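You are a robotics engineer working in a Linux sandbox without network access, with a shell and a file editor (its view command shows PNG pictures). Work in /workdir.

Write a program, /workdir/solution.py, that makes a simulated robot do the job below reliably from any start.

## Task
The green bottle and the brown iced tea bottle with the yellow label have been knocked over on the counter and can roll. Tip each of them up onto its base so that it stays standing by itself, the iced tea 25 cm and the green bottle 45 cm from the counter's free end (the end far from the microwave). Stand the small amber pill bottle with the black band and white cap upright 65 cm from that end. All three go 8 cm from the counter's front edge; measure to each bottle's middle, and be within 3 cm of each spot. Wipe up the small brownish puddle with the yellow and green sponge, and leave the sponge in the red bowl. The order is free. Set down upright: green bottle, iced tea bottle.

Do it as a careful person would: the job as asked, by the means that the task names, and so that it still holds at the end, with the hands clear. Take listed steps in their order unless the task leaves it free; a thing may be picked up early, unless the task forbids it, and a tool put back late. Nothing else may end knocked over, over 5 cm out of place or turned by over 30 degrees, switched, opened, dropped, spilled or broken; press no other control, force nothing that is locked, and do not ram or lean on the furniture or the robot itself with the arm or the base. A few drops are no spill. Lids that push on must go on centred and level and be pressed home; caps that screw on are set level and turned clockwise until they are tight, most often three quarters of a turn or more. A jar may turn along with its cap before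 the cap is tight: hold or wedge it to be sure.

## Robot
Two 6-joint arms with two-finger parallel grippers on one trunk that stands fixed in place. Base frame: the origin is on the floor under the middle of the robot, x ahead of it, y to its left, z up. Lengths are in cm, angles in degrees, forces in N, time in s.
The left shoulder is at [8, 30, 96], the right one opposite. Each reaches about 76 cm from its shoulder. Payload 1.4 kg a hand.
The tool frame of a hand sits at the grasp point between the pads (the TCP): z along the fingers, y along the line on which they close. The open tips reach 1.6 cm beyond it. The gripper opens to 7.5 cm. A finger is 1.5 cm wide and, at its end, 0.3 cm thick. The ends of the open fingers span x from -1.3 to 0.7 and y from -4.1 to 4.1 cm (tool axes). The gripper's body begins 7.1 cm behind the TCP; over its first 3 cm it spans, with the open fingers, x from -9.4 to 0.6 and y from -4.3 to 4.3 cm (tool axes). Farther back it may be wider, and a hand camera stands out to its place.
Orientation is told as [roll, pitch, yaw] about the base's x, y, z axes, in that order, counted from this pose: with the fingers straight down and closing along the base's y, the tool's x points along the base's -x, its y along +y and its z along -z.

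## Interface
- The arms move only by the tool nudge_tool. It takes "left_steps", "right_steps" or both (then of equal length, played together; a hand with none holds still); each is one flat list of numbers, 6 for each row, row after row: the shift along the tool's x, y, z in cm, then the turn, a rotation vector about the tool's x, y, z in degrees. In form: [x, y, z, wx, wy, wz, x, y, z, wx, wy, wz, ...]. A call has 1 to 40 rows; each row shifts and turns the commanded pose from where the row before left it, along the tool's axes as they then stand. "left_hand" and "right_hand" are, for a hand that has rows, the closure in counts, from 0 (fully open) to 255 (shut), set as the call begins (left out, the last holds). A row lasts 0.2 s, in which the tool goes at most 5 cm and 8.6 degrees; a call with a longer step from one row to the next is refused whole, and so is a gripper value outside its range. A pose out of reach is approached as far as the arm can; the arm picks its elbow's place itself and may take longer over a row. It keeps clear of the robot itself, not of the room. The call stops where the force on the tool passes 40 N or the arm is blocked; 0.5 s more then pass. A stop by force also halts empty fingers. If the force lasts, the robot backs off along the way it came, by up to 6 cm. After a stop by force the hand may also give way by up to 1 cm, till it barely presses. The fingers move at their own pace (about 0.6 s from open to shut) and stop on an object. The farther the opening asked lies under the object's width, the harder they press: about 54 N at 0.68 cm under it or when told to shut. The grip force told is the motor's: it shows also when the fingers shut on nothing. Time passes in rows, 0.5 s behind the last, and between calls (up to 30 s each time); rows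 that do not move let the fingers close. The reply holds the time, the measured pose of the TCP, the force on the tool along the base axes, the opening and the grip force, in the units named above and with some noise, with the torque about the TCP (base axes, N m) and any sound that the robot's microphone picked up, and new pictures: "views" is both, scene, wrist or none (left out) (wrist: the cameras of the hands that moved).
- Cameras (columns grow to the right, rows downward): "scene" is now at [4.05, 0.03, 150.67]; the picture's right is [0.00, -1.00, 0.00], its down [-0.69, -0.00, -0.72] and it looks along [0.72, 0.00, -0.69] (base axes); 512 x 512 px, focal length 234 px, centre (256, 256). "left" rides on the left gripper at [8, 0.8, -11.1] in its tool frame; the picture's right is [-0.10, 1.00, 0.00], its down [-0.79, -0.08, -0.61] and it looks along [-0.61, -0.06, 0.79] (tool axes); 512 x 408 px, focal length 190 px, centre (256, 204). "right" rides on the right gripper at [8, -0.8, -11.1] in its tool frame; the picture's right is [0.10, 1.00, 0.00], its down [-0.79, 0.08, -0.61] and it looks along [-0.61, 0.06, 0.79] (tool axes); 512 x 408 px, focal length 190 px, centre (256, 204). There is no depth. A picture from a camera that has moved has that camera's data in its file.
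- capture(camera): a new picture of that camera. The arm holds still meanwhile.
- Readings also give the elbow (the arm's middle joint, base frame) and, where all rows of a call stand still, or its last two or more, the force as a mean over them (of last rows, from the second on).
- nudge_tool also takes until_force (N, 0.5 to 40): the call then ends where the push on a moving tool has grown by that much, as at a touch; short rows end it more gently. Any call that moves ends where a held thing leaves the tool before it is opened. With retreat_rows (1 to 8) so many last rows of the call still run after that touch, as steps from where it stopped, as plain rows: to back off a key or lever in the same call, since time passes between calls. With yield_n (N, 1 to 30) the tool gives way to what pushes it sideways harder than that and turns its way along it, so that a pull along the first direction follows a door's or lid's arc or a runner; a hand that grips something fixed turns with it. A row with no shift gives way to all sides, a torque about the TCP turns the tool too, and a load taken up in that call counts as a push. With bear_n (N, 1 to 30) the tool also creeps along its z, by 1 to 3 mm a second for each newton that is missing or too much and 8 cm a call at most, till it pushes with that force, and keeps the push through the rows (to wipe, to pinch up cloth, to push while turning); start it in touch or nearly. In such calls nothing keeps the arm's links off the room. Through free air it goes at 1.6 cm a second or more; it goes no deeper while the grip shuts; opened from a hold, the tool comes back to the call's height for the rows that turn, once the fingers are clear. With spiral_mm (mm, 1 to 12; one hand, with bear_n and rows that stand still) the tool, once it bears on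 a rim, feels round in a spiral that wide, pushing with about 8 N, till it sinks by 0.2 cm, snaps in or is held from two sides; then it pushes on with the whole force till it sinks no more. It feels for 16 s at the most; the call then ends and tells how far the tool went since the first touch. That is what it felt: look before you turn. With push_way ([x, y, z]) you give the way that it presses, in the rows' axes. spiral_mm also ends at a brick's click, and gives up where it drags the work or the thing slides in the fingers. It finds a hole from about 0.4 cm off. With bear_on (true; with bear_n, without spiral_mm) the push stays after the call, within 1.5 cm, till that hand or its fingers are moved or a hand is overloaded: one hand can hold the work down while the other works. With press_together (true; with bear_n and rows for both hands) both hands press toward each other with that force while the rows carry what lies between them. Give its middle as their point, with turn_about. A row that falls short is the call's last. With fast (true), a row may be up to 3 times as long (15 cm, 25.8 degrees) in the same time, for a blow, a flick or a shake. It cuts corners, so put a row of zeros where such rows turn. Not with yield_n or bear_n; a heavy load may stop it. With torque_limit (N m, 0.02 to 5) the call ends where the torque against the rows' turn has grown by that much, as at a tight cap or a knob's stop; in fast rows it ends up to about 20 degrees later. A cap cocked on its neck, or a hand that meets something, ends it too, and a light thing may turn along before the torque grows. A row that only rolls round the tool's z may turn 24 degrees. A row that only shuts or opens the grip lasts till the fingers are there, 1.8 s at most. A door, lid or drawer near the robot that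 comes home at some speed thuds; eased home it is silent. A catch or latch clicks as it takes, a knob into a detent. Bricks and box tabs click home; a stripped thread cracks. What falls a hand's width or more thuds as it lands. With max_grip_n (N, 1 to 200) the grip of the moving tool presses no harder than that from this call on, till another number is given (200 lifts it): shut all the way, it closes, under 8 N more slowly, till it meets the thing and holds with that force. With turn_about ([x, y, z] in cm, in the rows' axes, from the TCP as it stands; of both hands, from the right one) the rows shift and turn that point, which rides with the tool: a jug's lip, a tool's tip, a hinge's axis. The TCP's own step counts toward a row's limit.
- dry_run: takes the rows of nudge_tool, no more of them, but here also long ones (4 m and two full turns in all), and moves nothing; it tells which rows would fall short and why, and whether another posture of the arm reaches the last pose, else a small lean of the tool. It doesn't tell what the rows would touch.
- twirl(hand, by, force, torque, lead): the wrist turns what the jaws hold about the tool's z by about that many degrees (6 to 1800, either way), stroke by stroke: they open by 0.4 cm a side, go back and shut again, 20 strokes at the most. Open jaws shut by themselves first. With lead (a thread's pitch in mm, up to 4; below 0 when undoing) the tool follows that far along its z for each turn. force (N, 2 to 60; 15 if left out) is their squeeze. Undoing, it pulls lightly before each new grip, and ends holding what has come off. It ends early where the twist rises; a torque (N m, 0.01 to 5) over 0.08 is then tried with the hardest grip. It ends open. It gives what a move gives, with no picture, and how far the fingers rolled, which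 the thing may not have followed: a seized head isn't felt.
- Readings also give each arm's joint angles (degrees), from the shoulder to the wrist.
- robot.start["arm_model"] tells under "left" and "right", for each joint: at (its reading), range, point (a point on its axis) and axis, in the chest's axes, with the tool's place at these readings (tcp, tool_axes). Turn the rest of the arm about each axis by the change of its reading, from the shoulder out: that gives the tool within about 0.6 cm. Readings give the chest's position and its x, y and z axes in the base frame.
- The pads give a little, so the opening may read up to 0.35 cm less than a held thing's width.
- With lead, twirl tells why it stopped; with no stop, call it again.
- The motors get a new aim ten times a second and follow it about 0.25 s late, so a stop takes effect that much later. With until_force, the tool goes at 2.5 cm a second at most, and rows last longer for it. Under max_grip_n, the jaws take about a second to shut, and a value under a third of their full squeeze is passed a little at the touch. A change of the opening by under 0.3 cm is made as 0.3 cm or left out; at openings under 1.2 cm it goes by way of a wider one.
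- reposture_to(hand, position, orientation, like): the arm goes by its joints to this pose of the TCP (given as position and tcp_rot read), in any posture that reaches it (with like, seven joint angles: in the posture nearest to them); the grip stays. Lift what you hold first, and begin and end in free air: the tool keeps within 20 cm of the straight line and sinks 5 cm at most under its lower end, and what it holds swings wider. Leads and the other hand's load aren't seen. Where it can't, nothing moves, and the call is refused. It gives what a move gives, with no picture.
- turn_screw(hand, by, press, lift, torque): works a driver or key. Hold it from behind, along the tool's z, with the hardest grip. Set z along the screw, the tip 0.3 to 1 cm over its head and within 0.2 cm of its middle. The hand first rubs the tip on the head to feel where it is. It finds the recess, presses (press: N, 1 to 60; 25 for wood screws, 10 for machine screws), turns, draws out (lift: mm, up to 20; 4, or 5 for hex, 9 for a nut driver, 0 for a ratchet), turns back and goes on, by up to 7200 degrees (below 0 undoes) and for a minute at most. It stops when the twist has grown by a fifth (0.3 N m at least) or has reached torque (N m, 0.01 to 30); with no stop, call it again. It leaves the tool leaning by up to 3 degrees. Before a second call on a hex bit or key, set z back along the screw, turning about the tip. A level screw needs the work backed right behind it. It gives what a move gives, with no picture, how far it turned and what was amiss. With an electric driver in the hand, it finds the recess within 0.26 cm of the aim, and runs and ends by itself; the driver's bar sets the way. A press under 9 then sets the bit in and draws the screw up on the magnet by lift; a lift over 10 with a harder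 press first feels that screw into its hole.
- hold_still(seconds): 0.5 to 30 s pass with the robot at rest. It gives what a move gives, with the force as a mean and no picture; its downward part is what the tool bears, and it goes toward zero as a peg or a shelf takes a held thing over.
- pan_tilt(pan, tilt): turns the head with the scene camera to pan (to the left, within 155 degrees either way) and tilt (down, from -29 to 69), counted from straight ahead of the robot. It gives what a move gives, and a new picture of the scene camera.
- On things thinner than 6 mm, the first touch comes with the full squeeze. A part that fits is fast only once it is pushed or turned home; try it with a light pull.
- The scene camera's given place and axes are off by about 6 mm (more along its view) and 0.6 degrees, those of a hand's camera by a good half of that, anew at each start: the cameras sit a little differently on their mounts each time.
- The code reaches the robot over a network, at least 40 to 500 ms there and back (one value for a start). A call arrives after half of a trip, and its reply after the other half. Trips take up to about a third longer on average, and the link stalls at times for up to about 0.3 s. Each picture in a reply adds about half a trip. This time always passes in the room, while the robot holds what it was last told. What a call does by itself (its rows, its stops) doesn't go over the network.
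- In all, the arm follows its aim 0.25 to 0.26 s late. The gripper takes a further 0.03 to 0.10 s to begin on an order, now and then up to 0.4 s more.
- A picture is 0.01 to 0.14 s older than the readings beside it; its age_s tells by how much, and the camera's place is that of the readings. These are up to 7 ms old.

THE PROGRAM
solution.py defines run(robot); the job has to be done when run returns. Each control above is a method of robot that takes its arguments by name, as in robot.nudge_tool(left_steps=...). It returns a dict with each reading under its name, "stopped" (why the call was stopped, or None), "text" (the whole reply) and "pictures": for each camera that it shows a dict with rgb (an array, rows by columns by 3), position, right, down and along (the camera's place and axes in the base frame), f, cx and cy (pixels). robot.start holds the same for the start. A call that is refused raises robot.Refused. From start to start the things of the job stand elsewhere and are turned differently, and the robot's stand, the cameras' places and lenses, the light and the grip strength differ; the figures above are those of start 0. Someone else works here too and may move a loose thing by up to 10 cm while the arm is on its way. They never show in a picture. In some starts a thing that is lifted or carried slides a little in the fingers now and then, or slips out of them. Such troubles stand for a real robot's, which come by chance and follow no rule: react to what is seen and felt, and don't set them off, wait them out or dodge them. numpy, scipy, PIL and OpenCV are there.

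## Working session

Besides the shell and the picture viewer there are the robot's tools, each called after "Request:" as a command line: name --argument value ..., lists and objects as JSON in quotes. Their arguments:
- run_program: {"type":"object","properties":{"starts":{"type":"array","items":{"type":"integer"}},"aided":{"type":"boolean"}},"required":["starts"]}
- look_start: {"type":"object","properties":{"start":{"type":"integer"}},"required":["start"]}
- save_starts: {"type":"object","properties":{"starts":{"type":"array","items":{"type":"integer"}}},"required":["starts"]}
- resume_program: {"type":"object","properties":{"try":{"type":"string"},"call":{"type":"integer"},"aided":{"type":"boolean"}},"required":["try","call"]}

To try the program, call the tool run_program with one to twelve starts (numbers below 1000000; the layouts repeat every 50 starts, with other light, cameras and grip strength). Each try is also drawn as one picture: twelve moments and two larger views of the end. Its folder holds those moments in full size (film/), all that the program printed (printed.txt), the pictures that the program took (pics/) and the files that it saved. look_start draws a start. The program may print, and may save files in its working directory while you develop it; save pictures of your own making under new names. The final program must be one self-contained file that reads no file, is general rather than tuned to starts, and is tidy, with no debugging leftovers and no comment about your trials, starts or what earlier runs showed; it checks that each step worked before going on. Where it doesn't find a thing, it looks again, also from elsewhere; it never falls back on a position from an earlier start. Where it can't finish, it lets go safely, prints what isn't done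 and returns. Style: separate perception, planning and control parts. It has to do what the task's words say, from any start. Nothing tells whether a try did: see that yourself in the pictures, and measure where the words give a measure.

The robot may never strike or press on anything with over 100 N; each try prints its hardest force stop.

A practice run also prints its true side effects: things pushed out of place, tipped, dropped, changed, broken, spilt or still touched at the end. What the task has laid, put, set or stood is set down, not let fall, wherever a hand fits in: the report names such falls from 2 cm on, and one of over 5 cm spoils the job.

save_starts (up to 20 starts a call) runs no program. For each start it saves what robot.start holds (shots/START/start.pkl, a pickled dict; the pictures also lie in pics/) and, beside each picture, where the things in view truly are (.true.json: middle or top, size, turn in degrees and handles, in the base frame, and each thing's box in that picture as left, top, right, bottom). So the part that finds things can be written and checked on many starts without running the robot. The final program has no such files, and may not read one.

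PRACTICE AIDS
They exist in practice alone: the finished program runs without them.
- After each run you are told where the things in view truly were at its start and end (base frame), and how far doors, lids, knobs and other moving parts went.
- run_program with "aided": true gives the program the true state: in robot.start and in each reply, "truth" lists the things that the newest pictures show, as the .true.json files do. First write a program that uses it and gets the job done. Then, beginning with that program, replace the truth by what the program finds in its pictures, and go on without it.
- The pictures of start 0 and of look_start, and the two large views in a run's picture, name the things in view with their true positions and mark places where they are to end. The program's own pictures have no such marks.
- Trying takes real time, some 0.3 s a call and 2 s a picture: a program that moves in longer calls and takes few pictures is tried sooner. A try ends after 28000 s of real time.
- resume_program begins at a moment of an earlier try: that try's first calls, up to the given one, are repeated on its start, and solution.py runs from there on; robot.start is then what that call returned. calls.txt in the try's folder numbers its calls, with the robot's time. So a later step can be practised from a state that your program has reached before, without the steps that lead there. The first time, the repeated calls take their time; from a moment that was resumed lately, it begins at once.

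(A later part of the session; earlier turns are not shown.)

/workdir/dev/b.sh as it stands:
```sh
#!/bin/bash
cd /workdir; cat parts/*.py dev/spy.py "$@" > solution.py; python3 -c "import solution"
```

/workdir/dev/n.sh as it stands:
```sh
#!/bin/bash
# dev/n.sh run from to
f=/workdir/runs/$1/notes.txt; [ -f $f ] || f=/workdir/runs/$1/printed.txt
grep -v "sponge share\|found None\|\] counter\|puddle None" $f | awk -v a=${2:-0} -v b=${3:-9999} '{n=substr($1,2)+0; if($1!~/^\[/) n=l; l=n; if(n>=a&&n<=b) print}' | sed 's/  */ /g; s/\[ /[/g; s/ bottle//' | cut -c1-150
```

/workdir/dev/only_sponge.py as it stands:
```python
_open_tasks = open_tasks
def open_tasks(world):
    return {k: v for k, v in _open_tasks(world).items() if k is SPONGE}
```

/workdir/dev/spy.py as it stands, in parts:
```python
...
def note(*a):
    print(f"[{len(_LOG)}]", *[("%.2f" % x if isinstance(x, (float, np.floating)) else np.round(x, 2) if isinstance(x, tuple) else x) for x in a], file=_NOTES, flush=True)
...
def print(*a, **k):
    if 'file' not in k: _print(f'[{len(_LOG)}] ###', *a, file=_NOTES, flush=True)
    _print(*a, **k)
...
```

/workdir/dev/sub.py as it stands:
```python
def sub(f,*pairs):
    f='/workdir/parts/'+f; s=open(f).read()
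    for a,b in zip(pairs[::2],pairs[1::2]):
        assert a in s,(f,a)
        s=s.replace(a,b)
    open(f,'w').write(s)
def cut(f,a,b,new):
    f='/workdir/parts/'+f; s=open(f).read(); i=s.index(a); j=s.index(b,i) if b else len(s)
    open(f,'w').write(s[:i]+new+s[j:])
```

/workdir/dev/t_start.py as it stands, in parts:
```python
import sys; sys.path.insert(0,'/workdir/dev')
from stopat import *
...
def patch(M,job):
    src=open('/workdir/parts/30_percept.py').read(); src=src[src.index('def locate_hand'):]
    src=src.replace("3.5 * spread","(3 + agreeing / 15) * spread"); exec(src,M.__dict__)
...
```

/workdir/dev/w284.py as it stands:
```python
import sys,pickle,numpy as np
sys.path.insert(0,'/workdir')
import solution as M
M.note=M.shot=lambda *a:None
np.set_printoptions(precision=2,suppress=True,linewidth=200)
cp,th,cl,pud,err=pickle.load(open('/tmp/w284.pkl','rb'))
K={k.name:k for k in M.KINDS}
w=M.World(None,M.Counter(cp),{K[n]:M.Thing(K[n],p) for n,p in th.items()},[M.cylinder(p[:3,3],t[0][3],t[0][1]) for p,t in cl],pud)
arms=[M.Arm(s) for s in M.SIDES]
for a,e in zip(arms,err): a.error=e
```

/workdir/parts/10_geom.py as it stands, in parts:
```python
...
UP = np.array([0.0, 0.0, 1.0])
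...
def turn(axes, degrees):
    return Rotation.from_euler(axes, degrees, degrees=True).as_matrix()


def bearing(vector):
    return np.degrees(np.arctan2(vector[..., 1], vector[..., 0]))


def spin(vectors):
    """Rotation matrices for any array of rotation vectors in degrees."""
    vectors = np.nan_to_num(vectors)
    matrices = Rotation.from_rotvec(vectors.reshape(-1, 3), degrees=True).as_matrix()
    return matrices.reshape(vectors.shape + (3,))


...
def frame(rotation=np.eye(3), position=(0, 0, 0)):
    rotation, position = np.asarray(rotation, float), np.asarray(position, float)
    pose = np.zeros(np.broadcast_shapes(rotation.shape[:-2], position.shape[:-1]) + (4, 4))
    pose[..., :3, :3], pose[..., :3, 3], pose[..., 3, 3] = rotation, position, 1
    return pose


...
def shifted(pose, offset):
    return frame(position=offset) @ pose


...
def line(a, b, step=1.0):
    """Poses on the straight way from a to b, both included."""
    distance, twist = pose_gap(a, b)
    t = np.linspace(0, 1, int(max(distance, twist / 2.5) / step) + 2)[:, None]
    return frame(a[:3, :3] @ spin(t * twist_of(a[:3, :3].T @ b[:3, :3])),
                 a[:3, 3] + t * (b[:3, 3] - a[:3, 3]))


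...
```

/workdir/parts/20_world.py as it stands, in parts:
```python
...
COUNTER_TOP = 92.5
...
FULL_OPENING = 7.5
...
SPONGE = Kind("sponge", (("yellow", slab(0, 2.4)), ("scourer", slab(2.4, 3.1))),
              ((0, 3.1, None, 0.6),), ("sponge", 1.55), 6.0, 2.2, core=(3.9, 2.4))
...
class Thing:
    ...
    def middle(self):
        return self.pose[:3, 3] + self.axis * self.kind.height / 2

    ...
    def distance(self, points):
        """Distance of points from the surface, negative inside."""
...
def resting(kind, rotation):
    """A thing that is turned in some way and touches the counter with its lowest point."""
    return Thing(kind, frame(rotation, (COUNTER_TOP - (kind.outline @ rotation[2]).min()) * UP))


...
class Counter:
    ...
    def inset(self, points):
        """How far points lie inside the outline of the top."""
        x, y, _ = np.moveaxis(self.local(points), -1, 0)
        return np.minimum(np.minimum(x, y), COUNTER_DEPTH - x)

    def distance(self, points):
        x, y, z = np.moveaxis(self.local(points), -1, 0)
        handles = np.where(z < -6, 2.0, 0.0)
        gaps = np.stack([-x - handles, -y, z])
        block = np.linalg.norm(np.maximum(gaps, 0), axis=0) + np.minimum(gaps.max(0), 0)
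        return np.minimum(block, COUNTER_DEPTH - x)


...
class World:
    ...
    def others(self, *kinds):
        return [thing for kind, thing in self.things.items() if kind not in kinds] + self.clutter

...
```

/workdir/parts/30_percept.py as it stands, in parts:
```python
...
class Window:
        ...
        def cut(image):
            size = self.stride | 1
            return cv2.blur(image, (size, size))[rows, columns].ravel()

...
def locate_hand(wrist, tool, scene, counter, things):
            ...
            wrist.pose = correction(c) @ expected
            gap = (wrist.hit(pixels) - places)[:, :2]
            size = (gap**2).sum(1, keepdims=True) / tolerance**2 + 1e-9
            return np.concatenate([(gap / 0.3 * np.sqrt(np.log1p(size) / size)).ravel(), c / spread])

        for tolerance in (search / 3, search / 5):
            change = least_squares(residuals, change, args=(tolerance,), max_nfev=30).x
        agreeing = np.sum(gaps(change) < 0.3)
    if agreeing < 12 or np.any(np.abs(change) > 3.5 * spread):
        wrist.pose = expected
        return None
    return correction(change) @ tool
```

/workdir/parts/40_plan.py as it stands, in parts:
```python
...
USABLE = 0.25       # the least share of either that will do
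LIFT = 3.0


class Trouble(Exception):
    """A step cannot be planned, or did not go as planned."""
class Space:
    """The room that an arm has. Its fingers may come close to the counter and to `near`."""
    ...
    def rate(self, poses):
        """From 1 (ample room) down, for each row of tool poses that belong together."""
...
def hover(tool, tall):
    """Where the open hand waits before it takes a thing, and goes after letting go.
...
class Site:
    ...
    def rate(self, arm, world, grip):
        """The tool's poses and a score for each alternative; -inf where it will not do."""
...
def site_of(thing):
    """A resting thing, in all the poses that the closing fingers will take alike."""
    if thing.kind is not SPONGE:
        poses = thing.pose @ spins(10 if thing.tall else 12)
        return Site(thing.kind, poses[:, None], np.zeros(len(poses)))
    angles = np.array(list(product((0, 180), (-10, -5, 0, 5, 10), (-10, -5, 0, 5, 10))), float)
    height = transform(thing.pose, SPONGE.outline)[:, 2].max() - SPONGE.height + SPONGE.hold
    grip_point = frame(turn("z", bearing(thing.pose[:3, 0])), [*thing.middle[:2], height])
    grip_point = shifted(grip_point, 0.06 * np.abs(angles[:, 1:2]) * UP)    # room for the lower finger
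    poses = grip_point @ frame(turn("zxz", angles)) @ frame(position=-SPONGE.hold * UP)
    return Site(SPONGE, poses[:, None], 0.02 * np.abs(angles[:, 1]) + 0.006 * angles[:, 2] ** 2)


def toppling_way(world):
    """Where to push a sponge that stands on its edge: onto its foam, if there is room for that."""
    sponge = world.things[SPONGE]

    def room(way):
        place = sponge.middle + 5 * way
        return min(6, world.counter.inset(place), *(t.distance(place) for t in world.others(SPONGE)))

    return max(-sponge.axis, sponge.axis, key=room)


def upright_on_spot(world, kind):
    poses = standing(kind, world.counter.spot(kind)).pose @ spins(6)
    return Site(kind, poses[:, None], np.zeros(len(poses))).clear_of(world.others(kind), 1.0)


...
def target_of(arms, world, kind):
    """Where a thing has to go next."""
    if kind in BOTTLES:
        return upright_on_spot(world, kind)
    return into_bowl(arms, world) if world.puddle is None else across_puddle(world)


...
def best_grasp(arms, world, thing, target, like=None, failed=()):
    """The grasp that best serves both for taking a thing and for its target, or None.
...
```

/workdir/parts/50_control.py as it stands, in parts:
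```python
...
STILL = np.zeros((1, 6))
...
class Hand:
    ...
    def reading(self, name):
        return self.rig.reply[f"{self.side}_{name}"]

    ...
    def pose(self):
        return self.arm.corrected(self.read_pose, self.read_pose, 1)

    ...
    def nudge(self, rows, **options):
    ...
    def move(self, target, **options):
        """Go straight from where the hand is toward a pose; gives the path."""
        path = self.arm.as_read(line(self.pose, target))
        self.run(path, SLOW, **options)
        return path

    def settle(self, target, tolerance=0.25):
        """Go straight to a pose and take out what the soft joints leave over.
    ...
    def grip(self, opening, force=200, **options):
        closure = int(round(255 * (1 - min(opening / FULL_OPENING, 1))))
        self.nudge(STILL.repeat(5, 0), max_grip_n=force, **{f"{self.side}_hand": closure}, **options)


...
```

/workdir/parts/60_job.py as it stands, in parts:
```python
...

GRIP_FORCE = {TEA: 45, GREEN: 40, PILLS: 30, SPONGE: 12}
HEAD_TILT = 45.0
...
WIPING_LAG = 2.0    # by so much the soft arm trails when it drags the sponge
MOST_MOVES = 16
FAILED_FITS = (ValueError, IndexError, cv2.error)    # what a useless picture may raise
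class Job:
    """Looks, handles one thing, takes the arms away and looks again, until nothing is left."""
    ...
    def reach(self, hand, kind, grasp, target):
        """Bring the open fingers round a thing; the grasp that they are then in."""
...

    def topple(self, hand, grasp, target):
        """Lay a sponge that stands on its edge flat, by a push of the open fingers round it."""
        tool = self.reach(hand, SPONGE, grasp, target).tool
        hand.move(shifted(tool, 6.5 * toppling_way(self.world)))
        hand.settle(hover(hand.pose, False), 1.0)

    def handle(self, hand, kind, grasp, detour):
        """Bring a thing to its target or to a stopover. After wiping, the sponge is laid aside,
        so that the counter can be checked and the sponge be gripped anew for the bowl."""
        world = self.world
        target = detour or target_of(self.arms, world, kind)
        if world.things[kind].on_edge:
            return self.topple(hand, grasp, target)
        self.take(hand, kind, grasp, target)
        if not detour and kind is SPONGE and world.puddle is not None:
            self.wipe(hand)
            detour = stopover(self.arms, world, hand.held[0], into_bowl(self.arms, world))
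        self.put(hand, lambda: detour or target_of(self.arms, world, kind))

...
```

```bash
cd /workdir/dev; export OMP_NUM_THREADS=1; cp -r ../parts ../old/parts_ctx8; cat > /tmp/e.py <<'E'
import sys; sys.path.insert(0,'/workdir/dev')
from sub import *
sub('30_percept.py',"np.any(np.abs(change) > 3.5 * spread)","np.any(np.abs(change) > (3 + agreeing / 15) * spread)")
cut('40_plan.py','def toppling_way','def upright_on_spot','''def rolling_over(arm, world, tool):
    """The tool's pose once it has rolled a sponge off its edge, and where it then goes.
    The sponge is to fall on its foam, if there is room for that."""
    sponge, options = world.things[SPONGE], []
    space = Space(arm, world.counter, world.others(SPONGE))
    for way, liking in ((-sponge.axis, 0.2), (sponge.axis, 0.0)):
        edge = (sponge.middle + way * SPONGE.height / 2) * [1, 1, 0] + COUNTER_TOP * UP
        roll = spin(TIPPING_ANGLE * np.cross(UP, way))
        rolled, away = frame(roll, edge - roll @ edge) @ np.stack([tool, hover(tool, False)])
        fallen = edge + way * SPONGE.width / 2
        room = min(world.counter.inset(fallen), *(t.distance(fallen) for t in world.others(SPONGE)))
        rating = min(space.rate(np.vstack([line(tool, rolled, 3), away[None]])[None])[0], (room - 2) / 4)
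        if rating > USABLE:
            options.append((rating + liking, rolled, away))
    if not options:
        raise Trouble("there is no room to lay the sponge flat")
    return max(options, key=lambda option: option[0])[1:]


''')
sub('40_plan.py',"LIFT = 3.0\n","LIFT = 3.0\nTIPPING_ANGLE = 45.0\n")
cut('60_job.py','    def topple','    def handle','''    def topple(self, hand, grasp, target):
        """Take a sponge that stands on its edge by its faces, and roll it till it lies flat."""
        tool = self.reach(hand, SPONGE, grasp, target).tool
        rolled, away = rolling_over(hand.arm, self.world, tool)
        hand.grip(0, GRIP_FORCE[SPONGE])
        hand.settle(rolled, 0.6)
        note("rolled", hand.width, hand.pose[:3, 1])
        hand.grip(FULL_OPENING)
        hand.settle(away, 1.0)

''')
sub('60_job.py',"SPONGE: 12}","SPONGE: 7}","MOST_MOVES = 16","MOST_MOVES = 20")
E
python3 /tmp/e.py; cat > x5.py <<'E'
_take = Job.take
def take(self, hand, kind, grasp, target):
    if getattr(self, 'probed', False):
        return _take(self, hand, kind, grasp, target)
    self.probed = True
    grasp = self.reach(hand, kind, grasp, target)
    note('probe', grasp.tool[:3, 1], grasp.tool[:3, 2], hand.pose[:3, 3] - grasp.tool[:3, 3])
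    def tell(what): note('  probe', what, hand.width, hand.reading('grip_force'))
    for w in (5.2, 4.7):
        hand.grip(w); tell(f'w{w}')
    hand.grip(FULL_OPENING)
    for f in (5, 7):
        hand.grip(0, f); tell(f'f{f}')
        hand.nudge(STILL.repeat(5, 0)); tell('later')
        hand.grip(FULL_OPENING)
    hand.move(shifted(hand.pose, 0.4 * UP))
    hand.grip(0, 25); tell('f25')
    raise Trouble('probed')
Job.take = take
E
cd ..; dev/b.sh dev/only_sponge.py dev/x5.py; cat > /tmp/t.py <<'E'
exec(open('/workdir/dev/w284.py').read())
import time
sp=w.things[M.SPONGE]
for yaw in range(0,180,30):
  for s in (90,270):
    t=M.resting(M.SPONGE,M.turn('xz',(s,yaw))); t=M.Thing(M.SPONGE,M.shifted(t.pose,(sp.middle-t.middle)*[1,1,0])); w.things[M.SPONGE]=t
    g=M.best_grasp(arms,w,t,M.target_of(arms,w,M.SPONGE))
    if g is None: print(yaw,s,None); continue
    try: r,a=M.rolling_over(g.arm,w,g.tool); print(yaw,s,g.arm.side,g.tool[:3,2],r[:3,3]-g.tool[:3,3],t.axis,a[:3,3]-r[:3,3])
    except M.Trouble as e: print(yaw,s,e)
E
python3 /tmp/t.py
```

```text
0 90 left [ 0.71  0.   -0.71] [ 0.    4.06 -0.4 ] [ 0. -1.  0.] [-1.77  5.3   5.3 ]
0 270 left [ 0.71  0.   -0.71] [ 0.    4.06 -0.4 ] [ 0.  1. -0.] [-1.77  5.3   5.3 ]
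30 90 left [ 0.61  0.35 -0.71] [-2.03  3.52 -0.4 ] [ 0.5  -0.87  0.  ] [-4.18  3.71  5.3 ]
30 270 left [ 0.61  0.35 -0.71] [-2.03  3.52 -0.4 ] [-0.5   0.87 -0.  ] [-4.18  3.71  5.3 ]
60 90 left [ 0.46  0.54 -0.7 ] [-3.72  2.15 -0.42] [ 0.87 -0.5   0.  ] [-5.91  1.44  4.7 ]
60 270 left [ 0.46  0.54 -0.7 ] [-3.72  2.15 -0.42] [-0.87  0.5  -0.  ] [-5.91  1.44  4.7 ]
90 90 left [ 0.18 -0.69 -0.7 ] [-4.48  0.   -0.57] [ 1. -0.  0.] [-6.2   1.65  4.16]
90 270 left [ 0.18 -0.69 -0.7 ] [-4.48  0.   -0.57] [-1.  0. -0.] [-6.2   1.65  4.16]
120 90 left [ 0.35 -0.61 -0.71] [-3.52 -2.03 -0.4 ] [0.87 0.5  0.  ] [-5.48 -1.12  5.3 ]
120 270 left [ 0.35 -0.61 -0.71] [-3.52 -2.03 -0.4 ] [-0.87 -0.5  -0.  ] [-5.48 -1.12  5.3 ]
150 90 left [ 0.61 -0.35 -0.71] [ 2.03  3.52 -0.4 ] [0.5  0.87 0.  ] [1.12 5.48 5.3 ]
150 270 left [ 0.61 -0.35 -0.71] [ 2.03  3.52 -0.4 ] [-0.5  -0.87 -0.  ] [1.12 5.48 5.3 ]
```

```bash
cd /workdir/dev; export OMP_NUM_THREADS=1; python3 - <<'E'
from sub import *
sub('40_plan.py','''    grip_point = frame(turn("z", bearing(thing.pose[:3, 0])), [*thing.middle[:2], height])
''','''    length = np.cross(UP, thing.axis) if thing.on_edge else thing.pose[:3, 0]
    grip_point = frame(turn("z", bearing(length)), [*thing.middle[:2], height])
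''')
E
cd ..; dev/b.sh dev/only_sponge.py dev/x5.py; python3 /tmp/t.py | head -3
```

```text
0 90 left [ 0.71  0.   -0.71] [ 0.    4.06 -0.4 ] [ 0. -1.  0.] [-1.77  5.3   5.3 ]
0 270 left [ 0.71 -0.   -0.71] [ 0.    4.06 -0.4 ] [ 0.  1. -0.] [-1.77  5.3   5.3 ]
30 90 left [ 0.61  0.35 -0.71] [-2.03  3.52 -0.4 ] [ 0.5  -0.87  0.  ] [-4.18  3.71  5.3 ]
```

Request:
run_program --starts '[284,105,121,122,149,132,141,145,165,137,142,147]' --aided true

```text
start 284: the program ran to its end; ended at 179 s after 55 calls; force stops 0; side effects: sponge was laid on the spill, not wiped over it; picture: runs/020_start284/film.png
truly, at the start (base frame, cm): pill bottle middle [57.5, 15.0, 98.6], turned 0.0 degrees; counter top top [68.5, 7.0, 92.5], turned 0.0 degrees; green bottle middle [54.7, -13.4, 95.2], turned -88.0 degrees; iced tea bottle middle [44.2, -32.1, 95.8], turned -87.0 degrees; sponge middle [44.8, 20.5, 94.1]; red bowl middle [75.8, 9.1, 95.5], turned -111.0 degrees; lid middle [34.5, -32.6, 95.8], turned -87.0 degrees; pill bottle cap middle [57.5, 15.0, 104.4], turned 0.0 degrees; second counter drawer middle [55.3, 33.0, 77.3], slid to 0.0 (shut 0.0, open 40.0); green bottle cap middle [47.6, -13.4, 95.2], turned -88.0 degrees; top counter drawer middle [55.3, -27.0, 77.3], slid to 0.0 (shut 0.0, open 40.0)
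truly, at the end (base frame, cm): pill bottle middle [57.5, 15.0, 98.6], turned 0.0 degrees; counter top top [68.5, 7.0, 92.5], turned 0.0 degrees; green bottle middle [54.7, -13.4, 95.2], turned -88.0 degrees; iced tea bottle middle [44.2, -32.1, 95.8], turned -87.0 degrees; sponge middle [42.8, 19.6, 94.1]; red bowl middle [75.8, 9.1, 95.5], turned -111.0 degrees; lid middle [34.5, -32.6, 95.8], turned -87.0 degrees
truly, parts that move: second counter drawer slides from 0 (shut) to 400 (open) mm: 0 at the start, 0 to 0 on the way, 0 at the end; top counter drawer slides from 0 (shut) to 400 (open) mm: 0 at the start, 0 to 0 on the way, 0 at the end
Starting over with the sponge: probed
Not done: the puddle is not wiped up, and the sponge is not put away

start 105: the program ran to its end; ended at 244 s after 102 calls; force stops 0; side effects: none; picture: runs/020_start105/film.png
truly, at the start (base frame, cm): pill bottle middle [57.5, 25.0, 98.6], turned 0.0 degrees; counter top top [68.5, 17.0, 92.5], turned 0.0 degrees; green bottle middle [54.7, -3.4, 95.2], turned -88.0 degrees; iced tea bottle middle [44.2, -22.1, 95.8], turned -87.0 degrees; sponge middle [41.1, 37.6, 94.1]; red bowl middle [79.9, 18.6, 95.5], turned -54.0 degrees; lid middle [34.5, -22.6, 95.8], turned -87.0 degrees; pill bottle cap middle [57.5, 25.0, 104.4], turned 0.0 degrees; second counter drawer middle [55.3, 43.0, 77.3], slid to 0.0 (shut 0.0, open 40.0); green bottle cap middle [47.6, -3.4, 95.2], turned -88.0 degrees
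truly, at the end (base frame, cm): pill bottle middle [57.5, 25.0, 98.6], turned 0.0 degrees; counter top top [68.5, 17.0, 92.5], turned 0.0 degrees; green bottle middle [54.7, -3.4, 95.2], turned -88.0 degrees; iced tea bottle middle [44.2, -22.1, 95.8], turned -87.0 degrees; sponge middle [78.1, 18.7, 97.0]; red bowl middle [79.9, 18.6, 95.5], turned -54.0 degrees
truly, parts that move: second counter drawer slides from 0 (shut) to 400 (open) mm: 0 at the start, 0 to 0 on the way, 0 at the end
Starting over with the sponge: the left arm was stopped: stopped in row 1 (left hand): the held thing left the tool; the commanded pose is now the measured one
The job is done.

start 121: the program ran to its end; ended at 253 s after 105 calls; force stops 0; side effects: none; picture: runs/020_start121/film.png
truly, at the start (base frame, cm): pill bottle middle [52.5, 30.0, 98.6], turned 0.0 degrees; counter top top [63.5, 22.0, 92.5], turned 0.0 degrees; green bottle middle [49.7, 1.6, 95.2], turned -88.0 degrees; iced tea bottle middle [39.2, -17.1, 95.8], turned -87.0 degrees; sponge middle [42.1, 41.3, 94.1]; red bowl middle [70.3, 39.9, 95.5], turned 32.0 degrees; pill bottle cap middle [52.5, 30.0, 104.4], turned 0.0 degrees; lid middle [29.5, -17.6, 95.8], turned -87.0 degrees; green bottle cap middle [42.6, 1.6, 95.2], turned -88.0 degrees; second counter drawer middle [50.3, 48.0, 77.3], slid to 0.0 (shut 0.0, open 40.0)
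truly, at the end (base frame, cm): pill bottle middle [52.5, 30.0, 98.6], turned 0.0 degrees; counter top top [63.5, 22.0, 92.5], turned 0.0 degrees; green bottle middle [49.7, 1.6, 95.2], turned -88.0 degrees; iced tea bottle middle [39.2, -17.1, 95.8], turned -87.0 degrees; sponge middle [70.3, 39.8, 96.3]; red bowl middle [70.3, 39.9, 95.5], turned 32.0 degrees
truly, parts that move: second counter drawer slides from 0 (shut) to 400 (open) mm: 0 at the start, 0 to 0 on the way, 0 at the end
Starting over with the sponge: the left arm was stopped: stopped in row 2 (left hand): the held thing left the tool; the commanded pose is now the measured one
The job is done.

start 122: the program ran to its end; ended at 247 s after 109 calls; force stops 0; side effects: none; picture: runs/020_start122/film.png
truly, at the start (base frame, cm): pill bottle middle [57.5, 25.0, 98.6], turned 0.0 degrees; counter top top [68.5, 17.0, 92.5], turned 0.0 degrees; green bottle middle [54.7, -3.4, 95.2], turned -88.0 degrees; iced tea bottle middle [44.2, -22.1, 95.8], turned -87.0 degrees; sponge middle [41.8, 44.3, 94.1]; red bowl middle [80.4, 28.1, 95.5], turned -96.0 degrees; lid middle [34.5, -22.6, 95.8], turned -87.0 degrees; pill bottle cap middle [57.5, 25.0, 104.4], turned 0.0 degrees; second counter drawer middle [55.3, 43.0, 77.3], slid to 0.0 (shut 0.0, open 40.0); green bottle cap middle [47.6, -3.4, 95.2], turned -88.0 degrees
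truly, at the end (base frame, cm): pill bottle middle [57.5, 25.0, 98.6], turned 0.0 degrees; counter top top [68.5, 17.0, 92.5], turned 0.0 degrees; green bottle middle [54.7, -3.4, 95.2], turned -88.0 degrees; iced tea bottle middle [44.2, -22.1, 95.8], turned -87.0 degrees; sponge middle [80.2, 28.1, 96.4]; red bowl middle [80.4, 28.1, 95.5], turned -96.0 degrees
truly, parts that move: second counter drawer slides from 0 (shut) to 400 (open) mm: 0 at the start, 0 to 0 on the way, 0 at the end
Starting over with the sponge: the left arm was stopped: stopped in row 2 (left hand): the held thing left the tool; the commanded pose is now the measured one
The job is done.

start 149: the program ran to its end; ended at 275 s after 115 calls; force stops 0; side effects: none; picture: runs/020_start149/film.png
truly, at the start (base frame, cm): pill bottle middle [57.5, 5.0, 98.6], turned 0.0 degrees; counter top top [68.5, -3.0, 92.5], turned 0.0 degrees; green bottle middle [54.7, -23.4, 95.2], turned -88.0 degrees; iced tea bottle middle [44.2, -42.1, 95.8], turned -87.0 degrees; sponge middle [41.3, 10.8, 94.1]; red bowl middle [78.4, -6.6, 95.5], turned -19.0 degrees; lid middle [34.5, -42.6, 95.8], turned -87.0 degrees; green bottle cap middle [47.6, -23.4, 95.2], turned -88.0 degrees; pill bottle cap middle [57.5, 5.0, 104.4], turned 0.0 degrees; second counter drawer middle [55.3, 23.0, 77.3], slid to 0.0 (shut 0.0, open 40.0); top counter drawer middle [55.3, -37.0, 77.3], slid to 0.0 (shut 0.0, open 40.0)
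truly, at the end (base frame, cm): pill bottle middle [57.5, 5.0, 98.6], turned 0.0 degrees; counter top top [68.5, -3.0, 92.5], turned 0.0 degrees; green bottle middle [54.7, -23.4, 95.2], turned -88.0 degrees; iced tea bottle middle [44.2, -42.1, 95.8], turned -87.0 degrees; sponge middle [78.6, -6.5, 96.5]; red bowl middle [78.4, -6.6, 95.5], turned -19.0 degrees; lid middle [34.5, -42.6, 95.8], turned -87.0 degrees
truly, parts that move: second counter drawer slides from 0 (shut) to 400 (open) mm: 0 at the start, 0 to 0 on the way, 0 at the end; top counter drawer slides from 0 (shut) to 400 (open) mm: 0 at the start, 0 to 0 on the way, 0 at the end; soup can ring pull turns from 0 (shut) to 90 (open) degrees: -0 at the start, -0 to -0 on the way, -0 at the end
Starting over with the sponge: the left arm was stopped: stopped in row 1 (left hand): the held thing left the tool; the commanded pose is now the measured one
The job is done.

start 132: the program ran to its end; ended at 263 s after 96 calls; force stops 0; side effects: none; picture: runs/020_start132/film.png
truly, at the start (base frame, cm): pill bottle middle [52.5, 10.0, 98.6], turned 0.0 degrees; counter top top [63.5, 2.0, 92.5], turned 0.0 degrees; green bottle middle [49.7, -18.4, 95.2], turned -88.0 degrees; iced tea bottle middle [39.2, -37.1, 95.8], turned -87.0 degrees; sponge middle [33.9, 22.0, 94.1]; red bowl middle [76.2, 9.7, 95.5], turned 124.0 degrees; lid middle [29.5, -37.6, 95.8], turned -87.0 degrees; pill bottle cap middle [52.5, 10.0, 104.4], turned 0.0 degrees; second counter drawer middle [50.3, 28.0, 77.3], slid to 0.0 (shut 0.0, open 40.0); green bottle cap middle [42.6, -18.4, 95.2], turned -88.0 degrees; top counter drawer middle [50.3, -32.0, 77.3], slid to 0.0 (shut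 0.0, open 40.0)
truly, at the end (base frame, cm): pill bottle middle [52.5, 10.0, 98.6], turned 0.0 degrees; counter top top [63.5, 2.0, 92.5], turned 0.0 degrees; green bottle middle [49.7, -18.4, 95.2], turned -88.0 degrees; iced tea bottle middle [39.2, -37.1, 95.8], turned -87.0 degrees; sponge middle [76.2, 9.4, 96.4]; red bowl middle [76.2, 9.7, 95.5], turned 124.0 degrees; lid middle [29.5, -37.6, 95.8], turned -87.0 degrees; soup can middle [45.0, 75.4, 97.6], turned -10.0 degrees
truly, parts that move: second counter drawer slides from 0 (shut) to 400 (open) mm: 0 at the start, 0 to 0 on the way, 0 at the end; top counter drawer slides from 0 (shut) to 400 (open) mm: 0 at the start, 0 to 0 on the way, 0 at the end; soup can ring pull turns from 0 (shut) to 90 (open) degrees: -0 at the start, -0 to -0 on the way, -0 at the end
Starting over with the sponge: the left arm was stopped: stopped in row 2 (left hand): the held thing left the tool; the commanded pose is now the measured one
The job is done.

start 141: the program ran to its end; ended at 742 s after 247 calls; force stops 0; side effects: sponge was laid on the spill, not wiped over it; picture: runs/020_start141/film.png
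truly, at the start (base frame, cm): pill bottle middle [57.5, 5.0, 98.6], turned 0.0 degrees; counter top top [68.5, -3.0, 92.5], turned 0.0 degrees; green bottle middle [54.7, -23.4, 95.2], turned -88.0 degrees; iced tea bottle middle [44.2, -42.1, 95.8], turned -87.0 degrees; sponge middle [39.8, 26.4, 94.1]; red bowl middle [76.9, -7.0, 95.5], turned -165.0 degrees; lid middle [34.5, -42.6, 95.8], turned -87.0 degrees; green bottle cap middle [47.6, -23.4, 95.2], turned -88.0 degrees; second counter drawer middle [55.3, 23.0, 77.3], slid to 0.0 (shut 0.0, open 40.0); pill bottle cap middle [57.5, 5.0, 104.4], turned 0.0 degrees; top counter drawer middle [55.3, -37.0, 77.3], slid to 0.0 (shut 0.0, open 40.0)
truly, at the end (base frame, cm): pill bottle middle [57.5, 5.0, 98.6], turned 0.0 degrees; counter top top [68.5, -3.0, 92.5], turned 0.0 degrees; green bottle middle [54.7, -23.4, 95.2], turned -88.0 degrees; iced tea bottle middle [44.2, -42.1, 95.8], turned -87.0 degrees; sponge middle [39.0, 26.5, 95.8]; red bowl middle [76.9, -7.0, 95.5], turned -165.0 degrees; lid middle [34.5, -42.6, 95.8], turned -87.0 degrees
truly, parts that move: second counter drawer slides from 0 (shut) to 400 (open) mm: 0 at the start, 0 to 0 on the way, 0 at the end; top counter drawer slides from 0 (shut) to 400 (open) mm: 0 at the start, 0 to 0 on the way, 0 at the end; soup can ring pull turns from 0 (shut) to 90 (open) degrees: -0 at the start, -0 to -0 on the way, -0 at the end
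Starting over with the sponge: probed
Starting over with the sponge: there is no room to lay the sponge flat
Starting over with the sponge: there is no room to lay the sponge flat
Starting over with the sponge: there is no room to lay the sponge flat
Starting over with the sponge: there is no room to lay the sponge flat
Starting over with the sponge: there is no room to lay the sponge flat
Starting over with the sponge: there is no room to lay the sponge flat
Starting over with the sponge: there is no room to lay the sponge flat
Starting over with the sponge: there is no room to lay the sponge flat
Starting over with the sponge: there is no room to lay the sponge flat
Starting over with the sponge: there is no room to lay the sponge flat
Starting over with the sponge: there is no room to lay the sponge flat
Starting over with the sponge: there is no room to lay the sponge flat
Starting over with the sponge: there is no room to lay the sponge flat
Starting over with the sponge: there is no room to lay the sponge flat
Starting over with the sponge: there is no room to lay the sponge flat
Starting over with the sponge: there is no room to lay the sponge flat
Starting over with the sponge: there is no room to lay the sponge flat
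Starting over with the sponge: there is no room to lay the sponge flat
Not done: the puddle is not wiped up, and the sponge is not put away

start 145: the program ran to its end; ended at 315 s after 115 calls; force stops 0; side effects: none; picture: runs/020_start145/film.png
truly, at the start (base frame, cm): pill bottle middle [57.5, 25.0, 98.6], turned 0.0 degrees; counter top top [68.5, 17.0, 92.5], turned 0.0 degrees; green bottle middle [54.7, -3.4, 95.2], turned -88.0 degrees; iced tea bottle middle [44.2, -22.1, 95.8], turned -87.0 degrees; sponge middle [37.1, 28.7, 94.1]; red bowl middle [70.0, 28.6, 95.5], turned -91.0 degrees; lid middle [34.5, -22.6, 95.8], turned -87.0 degrees; pill bottle cap middle [57.5, 25.0, 104.4], turned 0.0 degrees; second counter drawer middle [55.3, 43.0, 77.3], slid to 0.0 (shut 0.0, open 40.0); green bottle cap middle [47.6, -3.4, 95.2], turned -88.0 degrees
truly, at the end (base frame, cm): pill bottle middle [57.5, 25.0, 98.6], turned 0.0 degrees; counter top top [68.5, 17.0, 92.5], turned 0.0 degrees; green bottle middle [54.7, -3.4, 95.2], turned -88.0 degrees; iced tea bottle middle [44.2, -22.1, 95.8], turned -87.0 degrees; sponge middle [70.1, 28.6, 96.4]; red bowl middle [70.0, 28.6, 95.5], turned -91.0 degrees
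truly, parts that move: second counter drawer slides from 0 (shut) to 400 (open) mm: 0 at the start, 0 to 0 on the way, 0 at the end
Starting over with the sponge: the left arm was stopped: stopped in row 1 (left hand): the held thing left the tool; the commanded pose is now the measured one
The job is done.

start 165: the program ran to its end; ended at 319 s after 115 calls; force stops 0; side effects: none; picture: runs/020_start165/film.png
truly, at the start (base frame, cm): pill bottle middle [57.5, 25.0, 98.6], turned 0.0 degrees; counter top top [68.5, 17.0, 92.5], turned 0.0 degrees; green bottle middle [54.7, -3.4, 95.2], turned -88.0 degrees; iced tea bottle middle [44.2, -22.1, 95.8], turned -87.0 degrees; sponge middle [40.3, 47.3, 94.1]; red bowl middle [72.2, 23.9, 95.5], turned 41.0 degrees; pill bottle cap middle [57.5, 25.0, 104.4], turned 0.0 degrees; lid middle [34.5, -22.6, 95.8], turned -87.0 degrees; second counter drawer middle [55.3, 43.0, 77.3], slid to 0.0 (shut 0.0, open 40.0); green bottle cap middle [47.6, -3.4, 95.2], turned -88.0 degrees
truly, at the end (base frame, cm): pill bottle middle [57.5, 25.0, 98.6], turned 0.0 degrees; counter top top [68.5, 17.0, 92.5], turned 0.0 degrees; green bottle middle [54.7, -3.4, 95.2], turned -88.0 degrees; iced tea bottle middle [44.2, -22.1, 95.8], turned -87.0 degrees; sponge middle [72.4, 23.8, 96.4]; red bowl middle [72.2, 23.9, 95.5], turned 41.0 degrees
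truly, parts that move: second counter drawer slides from 0 (shut) to 400 (open) mm: 0 at the start, 0 to 0 on the way, 0 at the end; soup can ring pull turns from 0 (shut) to 90 (open) degrees: -0 at the start, -0 to -0 on the way, -0 at the end
Starting over with the sponge: the left arm was stopped: stopped in row 2 (left hand): the held thing left the tool; the commanded pose is now the measured one
The job is done.

start 137: the program ran to its end; ended at 268 s after 104 calls; force stops 0; side effects: none; picture: runs/020_start137/film.png
truly, at the start (base frame, cm): pill bottle middle [57.5, 5.0, 98.6], turned 0.0 degrees; counter top top [68.5, -3.0, 92.5], turned 0.0 degrees; green bottle middle [54.7, -23.4, 95.2], turned -88.0 degrees; iced tea bottle middle [44.2, -42.1, 95.8], turned -87.0 degrees; sponge middle [37.8, 7.9, 94.1]; red bowl middle [78.0, -3.6, 95.5], turned 127.0 degrees; lid middle [34.5, -42.6, 95.8], turned -87.0 degrees; green bottle cap middle [47.6, -23.4, 95.2], turned -88.0 degrees; second counter drawer middle [55.3, 23.0, 77.3], slid to 0.0 (shut 0.0, open 40.0); pill bottle cap middle [57.5, 5.0, 104.4], turned 0.0 degrees; top counter drawer middle [55.3, -37.0, 77.3], slid to 0.0 (shut 0.0, open 40.0)
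truly, at the end (base frame, cm): pill bottle middle [57.5, 5.0, 98.6], turned 0.0 degrees; counter top top [68.5, -3.0, 92.5], turned 0.0 degrees; green bottle middle [54.7, -23.4, 95.2], turned -88.0 degrees; iced tea bottle middle [44.2, -42.1, 95.8], turned -87.0 degrees; sponge middle [78.1, -3.6, 96.3]; red bowl middle [78.0, -3.6, 95.5], turned 127.0 degrees; lid middle [34.5, -42.6, 95.8], turned -87.0 degrees
truly, parts that move: second counter drawer slides from 0 (shut) to 400 (open) mm: 0 at the start, 0 to 0 on the way, 0 at the end; top counter drawer slides from 0 (shut) to 400 (open) mm: 0 at the start, 0 to 0 on the way, 0 at the end; soup can ring pull turns from 0 (shut) to 90 (open) degrees: -0 at the start, -0 to -0 on the way, -0 at the end
Starting over with the sponge: the left arm was stopped: stopped in row 1 (left hand): the held thing left the tool; the commanded pose is now the measured one
The job is done.

start 142: the program ran to its end; ended at 278 s after 111 calls; force stops 0; side effects: none; picture: runs/020_start142/film.png
truly, at the start (base frame, cm): pill bottle middle [57.5, 20.0, 98.6], turned 0.0 degrees; counter top top [68.5, 12.0, 92.5], turned 0.0 degrees; green bottle middle [54.7, -8.4, 95.2], turned -88.0 degrees; iced tea bottle middle [44.2, -27.1, 95.8], turned -87.0 degrees; sponge middle [39.6, 44.5, 94.1]; red bowl middle [81.4, 23.0, 95.5], turned -141.0 degrees; lid middle [34.5, -27.6, 95.8], turned -87.0 degrees; pill bottle cap middle [57.5, 20.0, 104.4], turned 0.0 degrees; second counter drawer middle [55.3, 38.0, 77.3], slid to 0.0 (shut 0.0, open 40.0); green bottle cap middle [47.6, -8.4, 95.2], turned -88.0 degrees
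truly, at the end (base frame, cm): pill bottle middle [57.5, 20.0, 98.6], turned 0.0 degrees; counter top top [68.5, 12.0, 92.5], turned 0.0 degrees; green bottle middle [54.7, -8.4, 95.2], turned -88.0 degrees; iced tea bottle middle [44.2, -27.1, 95.8], turned -87.0 degrees; sponge middle [81.5, 23.0, 96.3]; red bowl middle [81.4, 23.0, 95.5], turned -141.0 degrees; lid middle [34.5, -27.6, 95.8], turned -87.0 degrees
truly, parts that move: second counter drawer slides from 0 (shut) to 400 (open) mm: 0 at the start, 0 to 0 on the way, 0 at the end; soup can ring pull turns from 0 (shut) to 90 (open) degrees: -0 at the start, -0 to -0 on the way, -0 at the end
Starting over with the sponge: the left arm was stopped: stopped in row 1 (left hand): the held thing left the tool; the commanded pose is now the measured one
The job is done.

start 147: the program ran to its end; ended at 320 s after 119 calls; force stops 0; side effects: none; picture: runs/020_start147/film.png
truly, at the start (base frame, cm): pill bottle middle [57.5, 5.0, 98.6], turned 0.0 degrees; counter top top [68.5, -3.0, 92.5], turned 0.0 degrees; green bottle middle [54.7, -23.4, 95.2], turned -88.0 degrees; iced tea bottle middle [44.2, -42.1, 95.8], turned -87.0 degrees; sponge middle [38.6, 32.0, 94.1]; red bowl middle [73.7, 6.8, 95.5], turned -138.0 degrees; lid middle [34.5, -42.6, 95.8], turned -87.0 degrees; green bottle cap middle [47.6, -23.4, 95.2], turned -88.0 degrees; second counter drawer middle [55.3, 23.0, 77.3], slid to 0.0 (shut 0.0, open 40.0); pill bottle cap middle [57.5, 5.0, 104.4], turned 0.0 degrees; top counter drawer middle [55.3, -37.0, 77.3], slid to 0.0 (shut 0.0, open 40.0)
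truly, at the end (base frame, cm): pill bottle middle [57.5, 5.0, 98.6], turned 0.0 degrees; counter top top [68.5, -3.0, 92.5], turned 0.0 degrees; green bottle middle [54.7, -23.4, 95.2], turned -88.0 degrees; iced tea bottle middle [44.2, -42.1, 95.8], turned -87.0 degrees; sponge middle [73.6, 6.9, 96.4]; red bowl middle [73.7, 6.8, 95.5], turned -138.0 degrees; lid middle [34.5, -42.6, 95.8], turned -87.0 degrees
truly, parts that move: second counter drawer slides from 0 (shut) to 400 (open) mm: 0 at the start, 0 to 0 on the way, 0 at the end; top counter drawer slides from 0 (shut) to 400 (open) mm: 0 at the start, 0 to 0 on the way, 0 at the end; soup can ring pull turns from 0 (shut) to 90 (open) degrees: -0 at the start, -0 to -0 on the way, -0 at the end
Starting over with the sponge: the left arm was stopped: stopped in row 2 (left hand): the held thing left the tool; the commanded pose is now the measured one
The job is done.
```

```bash
cd /workdir; for r in runs/020*; do echo "$(basename $r) $(grep '  probe' $r/notes.txt | awk '{printf "%s %s/%s  ",$3,$4,$5}') || $(grep 'gripped\|rolled' $r/notes.txt | awk '{printf "%s:%s ",substr($2,1,1),$3}')"; done; for r in runs/020*; do grep '\] probe' $r/notes.txt; done;  dev/n.sh 020_start284 8 99 | tail -22
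```

```text
020_start105 w5.2 5.24/3.10   || g:5.04 g:4.60 
020_start121 w5.2 5.26/3.60   || g:5.38 g:5.57 
020_start122 w5.2 5.29/4.00   || g:5.18 g:4.06 
020_start132 w5.2 5.27/3.40   || g:5.02 g:4.88 
020_start137  || g:5.43 g:4.90 
020_start141 w5.2 5.20/0.10  w4.7 4.70/0.10  f5 2.86/4.40  later 2.86/4.80  f7 2.84/4.70  later 2.84/4.50  f25 1.64/18.90   || r:2.30 
020_start142 w5.2 5.16/5.10   || g:5.34 g:5.37 
020_start145 w5.2 5.15/4.30   || g:4.87 g:5.15 
020_start147 w5.2 5.28/4.60   || g:5.12 g:4.29 
020_start149 w5.2 5.10/5.00   || g:5.38 g:5.27 
020_start165 w5.2 5.24/2.40   || g:4.56 g:5.48 
020_start284 w5.2 5.20/0.10  w4.7 4.69/0.00  f5 2.86/4.00  later 2.86/4.10  f7 2.86/4.50  later 2.86/4.30  f25 1.73/18.10   || r:2.31 
[19] probe [-0.98  0.13 -0.17] [ 0.22  0.68 -0.7 ] [ 0.02 -0.01 -0.01]
[15] probe [0.89 0.43 0.17] [ 0.38 -0.45 -0.81] [0.02 0.   0.07]
[15] probe [0.27 0.96 0.  ] [ 0.68 -0.19 -0.71] [-0.02  0.03 -0.12]
[13] probe [-0.89  0.42 -0.17] [ 0.37  0.46 -0.81] [-0.    0.07  0.08]
[15] probe [0.42 0.91 0.  ] [ 0.64 -0.29 -0.71] [ 0.04 -0.02 -0.01]
[17] probe [-0.93  0.31 -0.17] [ 0.34  0.63 -0.7 ] [ 0.03  0.07 -0.01]
[13] probe [-0.25  0.97  0.  ] [ 0.68  0.18 -0.71] [0.09 0.1  0.15]
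[15] probe [0.96 0.22 0.17] [ 0.27 -0.6  -0.75] [ 0.1  -0.06  0.23]
[15] probe [-0.27  0.96  0.  ] [ 0.68  0.19 -0.71] [ 0.02  0.   -0.09]
[16] probe [-0.64  0.77  0.  ] [ 0.54  0.45 -0.71] [ 0.01 -0.    0.29]
[19] probe [0.79 0.59 0.17] [ 0.49 -0.43 -0.75] [-0.03  0.08  0.12]
[16] probe [-0.89  0.41 -0.17] [ 0.41  0.59 -0.7 ] [-0.01  0.08  0.1 ]
[45] found green 0.88 [21.55 46.92 2.7 ] [-1. -0.02 0. ]
[45] found red bowl 0.85 [43.54 69.49 2.95] [0. 0. 1.]
[45] found iced tea 0.79 [10.86 27.94 3.3 ] [-1. -0.02 0. ]
[45] found pill 0.79 [25.26 75.51 6.2 ] [0. 0. 1.]
[45] found sponge 0.36 [9.84 80.1 1.55] [0. -0. -1.]
[45] found sponge 0.36 [9.84 80.1 1.55] [0. -0. -1.]
[45] puddle [64.78 26.03 90.99 0. ]
[47] found sponge 0.35 [9.77 79.81 1.55] [0. -0. -1.]
[47] found sponge 0.35 [9.77 79.81 1.55] [0. -0. -1.]
[47] puddle [64.78 26.03 90.99 0. ]
[49] found sponge 0.35 [9.78 80.34 1.55] [0. -0. -1.]
[49] found sponge 0.35 [9.78 80.34 1.55] [0. -0. -1.]
[49] puddle [64.78 26.03 90.99 0. ]
[51] look left [-0.1 -5.5 55.2 80.2 89.5 -59.5] [0.9 0.8]
[52] found sponge 0.43 [9.9 80.09 1.55] [0. -0. -1.]
[52] found sponge 0.43 [9.9 80.09 1.55] [0. -0. -1.]
[52] puddle [64.78 26.03 90.99 0. ]
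[54] look right [0.1 -4.7 54.5 80. 90.1 -59.4] [2.06 1.41]
[55] found sponge 0.27 [60.64 32.46 1.55] [0. 0. -1.]
[55] found sponge 0.27 [60.64 32.46 1.55] [0. 0. -1.]
[55] puddle [64.78 26.03 90.99 0. ]
[55] ### Not done: the puddle is not wiped up, and the sponge is not put away
```

```bash
cd /workdir; dev/n.sh 020_start141 26 75 | grep -v "found [gipr]"; ls runs/020_start141 | head -40 | tr '\n' ' '; ls runs/020_start284 | tr '\n' ' '; cat dev/mont.py; cat dev/pics.py
```

```text
[28] probe f25 1.64 18.90
[28] ### Starting over with the sponge: probed
[32] found sponge 0.69 [7.31 95.26 3. ] [-0.93 0.37 -0. ]
[32] puddle [58.44 25.24 89.57 0. ]
[34] look left [24. 0. 92.5 74.5 134.8 83.6] [0.27 0.52]
[34] again sponge [0.72 0.73]
[34] moved sponge [0.04 -0.28 0. ] 2.32
[34] aim 1.39 [40.38 26.79 98.2 ] [0.45 0.56 -0.7 ]
[37] look left [20.6 1.6 100.8 59.6 133.9 76.6] [0.14 0.64]
[37] again sponge [0.78 0.76]
[37] moved sponge [-0.01 0.11 0. ] 0.06
[37] aim 1.43 [40.37 26.9 98.2 ] [0.45 0.56 -0.7 ]
[44] rolled 2.30 [-0.49 0.31 -0.81]
[48] found sponge 0.68 [6.53 95.95 3. ] [-0.91 0.41 -0. ]
[48] puddle [59.33 25.18 89.58 0. ]
[50] look left [23.5 2.2 90. 77.1 134.8 81.3] [0.19 0.61]
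[50] again sponge [0.77 0.72]
[50] moved sponge [-0.05 -0.29 0. ] 1.18
[50] aim 1.60 [39.52 27.48 97.9 ] [0.41 0.58 -0.7 ]
[52] look left [20.4 2.4 99.6 64.2 134.6 75.1] [0.09 0.37]
[52] again sponge [0.83 0.74]
[52] moved sponge [0.07 0.05 0. ] 0.51
[52] aim 1.61 [39.59 27.52 97.9 ] [0.42 0.57 -0.7 ]
[54] ### Starting over with the sponge: there is no room to lay the sponge flat
[58] found sponge 0.68 [6.52 95.92 3. ] [-0.91 0.42 -0. ]
[58] puddle [58.67 25.2 89.56 0. ]
[60] look left [23.6 1.7 90.8 76.4 135.5 80.2] [0.13 0.43]
[60] again sponge [0.77 0.74]
[60] moved sponge [-0.04 -0.24 0. ] 1.52
[60] aim 1.58 [39.52 27.5 97.9 ] [0.42 0.57 -0.7 ]
[62] look left [20.2 2.1 99.6 63.5 134.5 74.3] [0.12 0.36]
[62] again sponge [0.83 0.76]
[62] moved sponge [-0.05 0. 0. ] 0.06
[62] aim 1.58 [39.47 27.5 97.9 ] [0.42 0.57 -0.7 ]
[64] ### Starting over with the sponge: there is no room to lay the sponge flat
[68] found sponge 0.67 [6.46 95.88 3. ] [-0.91 0.41 -0. ]
[68] puddle [59. 25.14 89.59 0. ]
[70] look left [23.2 1.9 90.8 76.7 135.9 80.4] [0.07 0.53]
[70] again sponge [0.77 0.72]
[70] moved sponge [0.13 -0.11 0. ] 1.65
[70] aim 1.61 [39.62 27.59 97.9 ] [0.41 0.58 -0.7 ]
[72] look left [20.1 2.1 99.5 63.4 134.8 74.6] [0.12 0.53]
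[72] again sponge [0.83 0.75]
[72] moved sponge [-0.14 -0.08 0. ] 0.32
[72] aim 1.57 [39.47 27.51 97.9 ] [0.41 0.58 -0.7 ]
[74] ### Starting over with the sponge: there is no room to lay the sponge flat
calls.txt calls_full.txt film film.png fit_008_0.png fit_010_1.png fit_010_2.png fit_012_3.png fit_012_4.png fit_032_5.png fit_034_6.png fit_034_7.png fit_037_8.png fit_037_9.png fit_048_10.png fit_050_11.png fit_050_12.png fit_052_13.png fit_052_14.png fit_058_15.png fit_060_16.png fit_060_17.png fit_062_18.png fit_062_19.png fit_068_20.png fit_070_21.png fit_070_22.png fit_072_23.png fit_072_24.png fit_078_25.png fit_080_26.png fit_080_27.png fit_082_28.png fit_082_29.png fit_088_30.png fit_090_31.png fit_090_32.png fit_092_33.png fit_092_34.png fit_098_35.png calls.txt calls_full.txt film film.png fit_008_0.png fit_010_1.png fit_010_2.png fit_015_3.png fit_015_4.png fit_031_5.png fit_033_6.png fit_033_7.png fit_035_8.png fit_035_9.png fit_045_10.png fit_047_11.png fit_049_12.png fit_052_13.png fit_055_14.png log.pkl notes.txt pics printed.txt solution.py import sys,cv2,numpy as np
out,cols,k=sys.argv[1],int(sys.argv[2]),float(sys.argv[3]); ims=[]
for f in sys.argv[4:]:
    im=cv2.imread(f); im=cv2.resize(im,None,fx=k,fy=k,interpolation=cv2.INTER_AREA if k<1 else cv2.INTER_CUBIC)
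    cv2.putText(im,'/'.join(f.split('/')[-2:]),(4,14),0,.45,(0,255,255),1); ims.append(im)
h,w=max(i.shape[0] for i in ims),max(i.shape[1] for i in ims)
M=np.zeros((h*((len(ims)+cols-1)//cols),w*cols,3),'u1')
for n,i in enumerate(ims): M[n//cols*h:n//cols*h+i.shape[0],n%cols*w:n%cols*w+i.shape[1]]=i
cv2.imwrite(out,M)
"""pics.py RUN n:cam ... -> view/m.png (raw pictures)"""
import sys,pickle,cv2,numpy as np
start,LOG=pickle.load(open(f'/workdir/runs/{sys.argv[1]}/log.pkl','rb'))
ims=[]
for a in sys.argv[2:]:
    n,c=a.split(':'); im=np.array(LOG[int(n)-1][2]['pictures'][c]['rgb'],'u1')[...,::-1].copy()
    im=cv2.copyMakeBorder(im,0,512-im.shape[0],0,0,0)[:408] if c!='scene' else im[60:468].copy()
    cv2.putText(im,a,(4,14),0,.5,(0,255,255),1); ims.append(im)
while len(ims)%3 and len(ims)>3: ims.append(ims[0]*0)
cv2.imwrite('/workdir/view/m.png',np.vstack([np.hstack(ims[i:i+3]) for i in range(0,len(ims),3)]))
```

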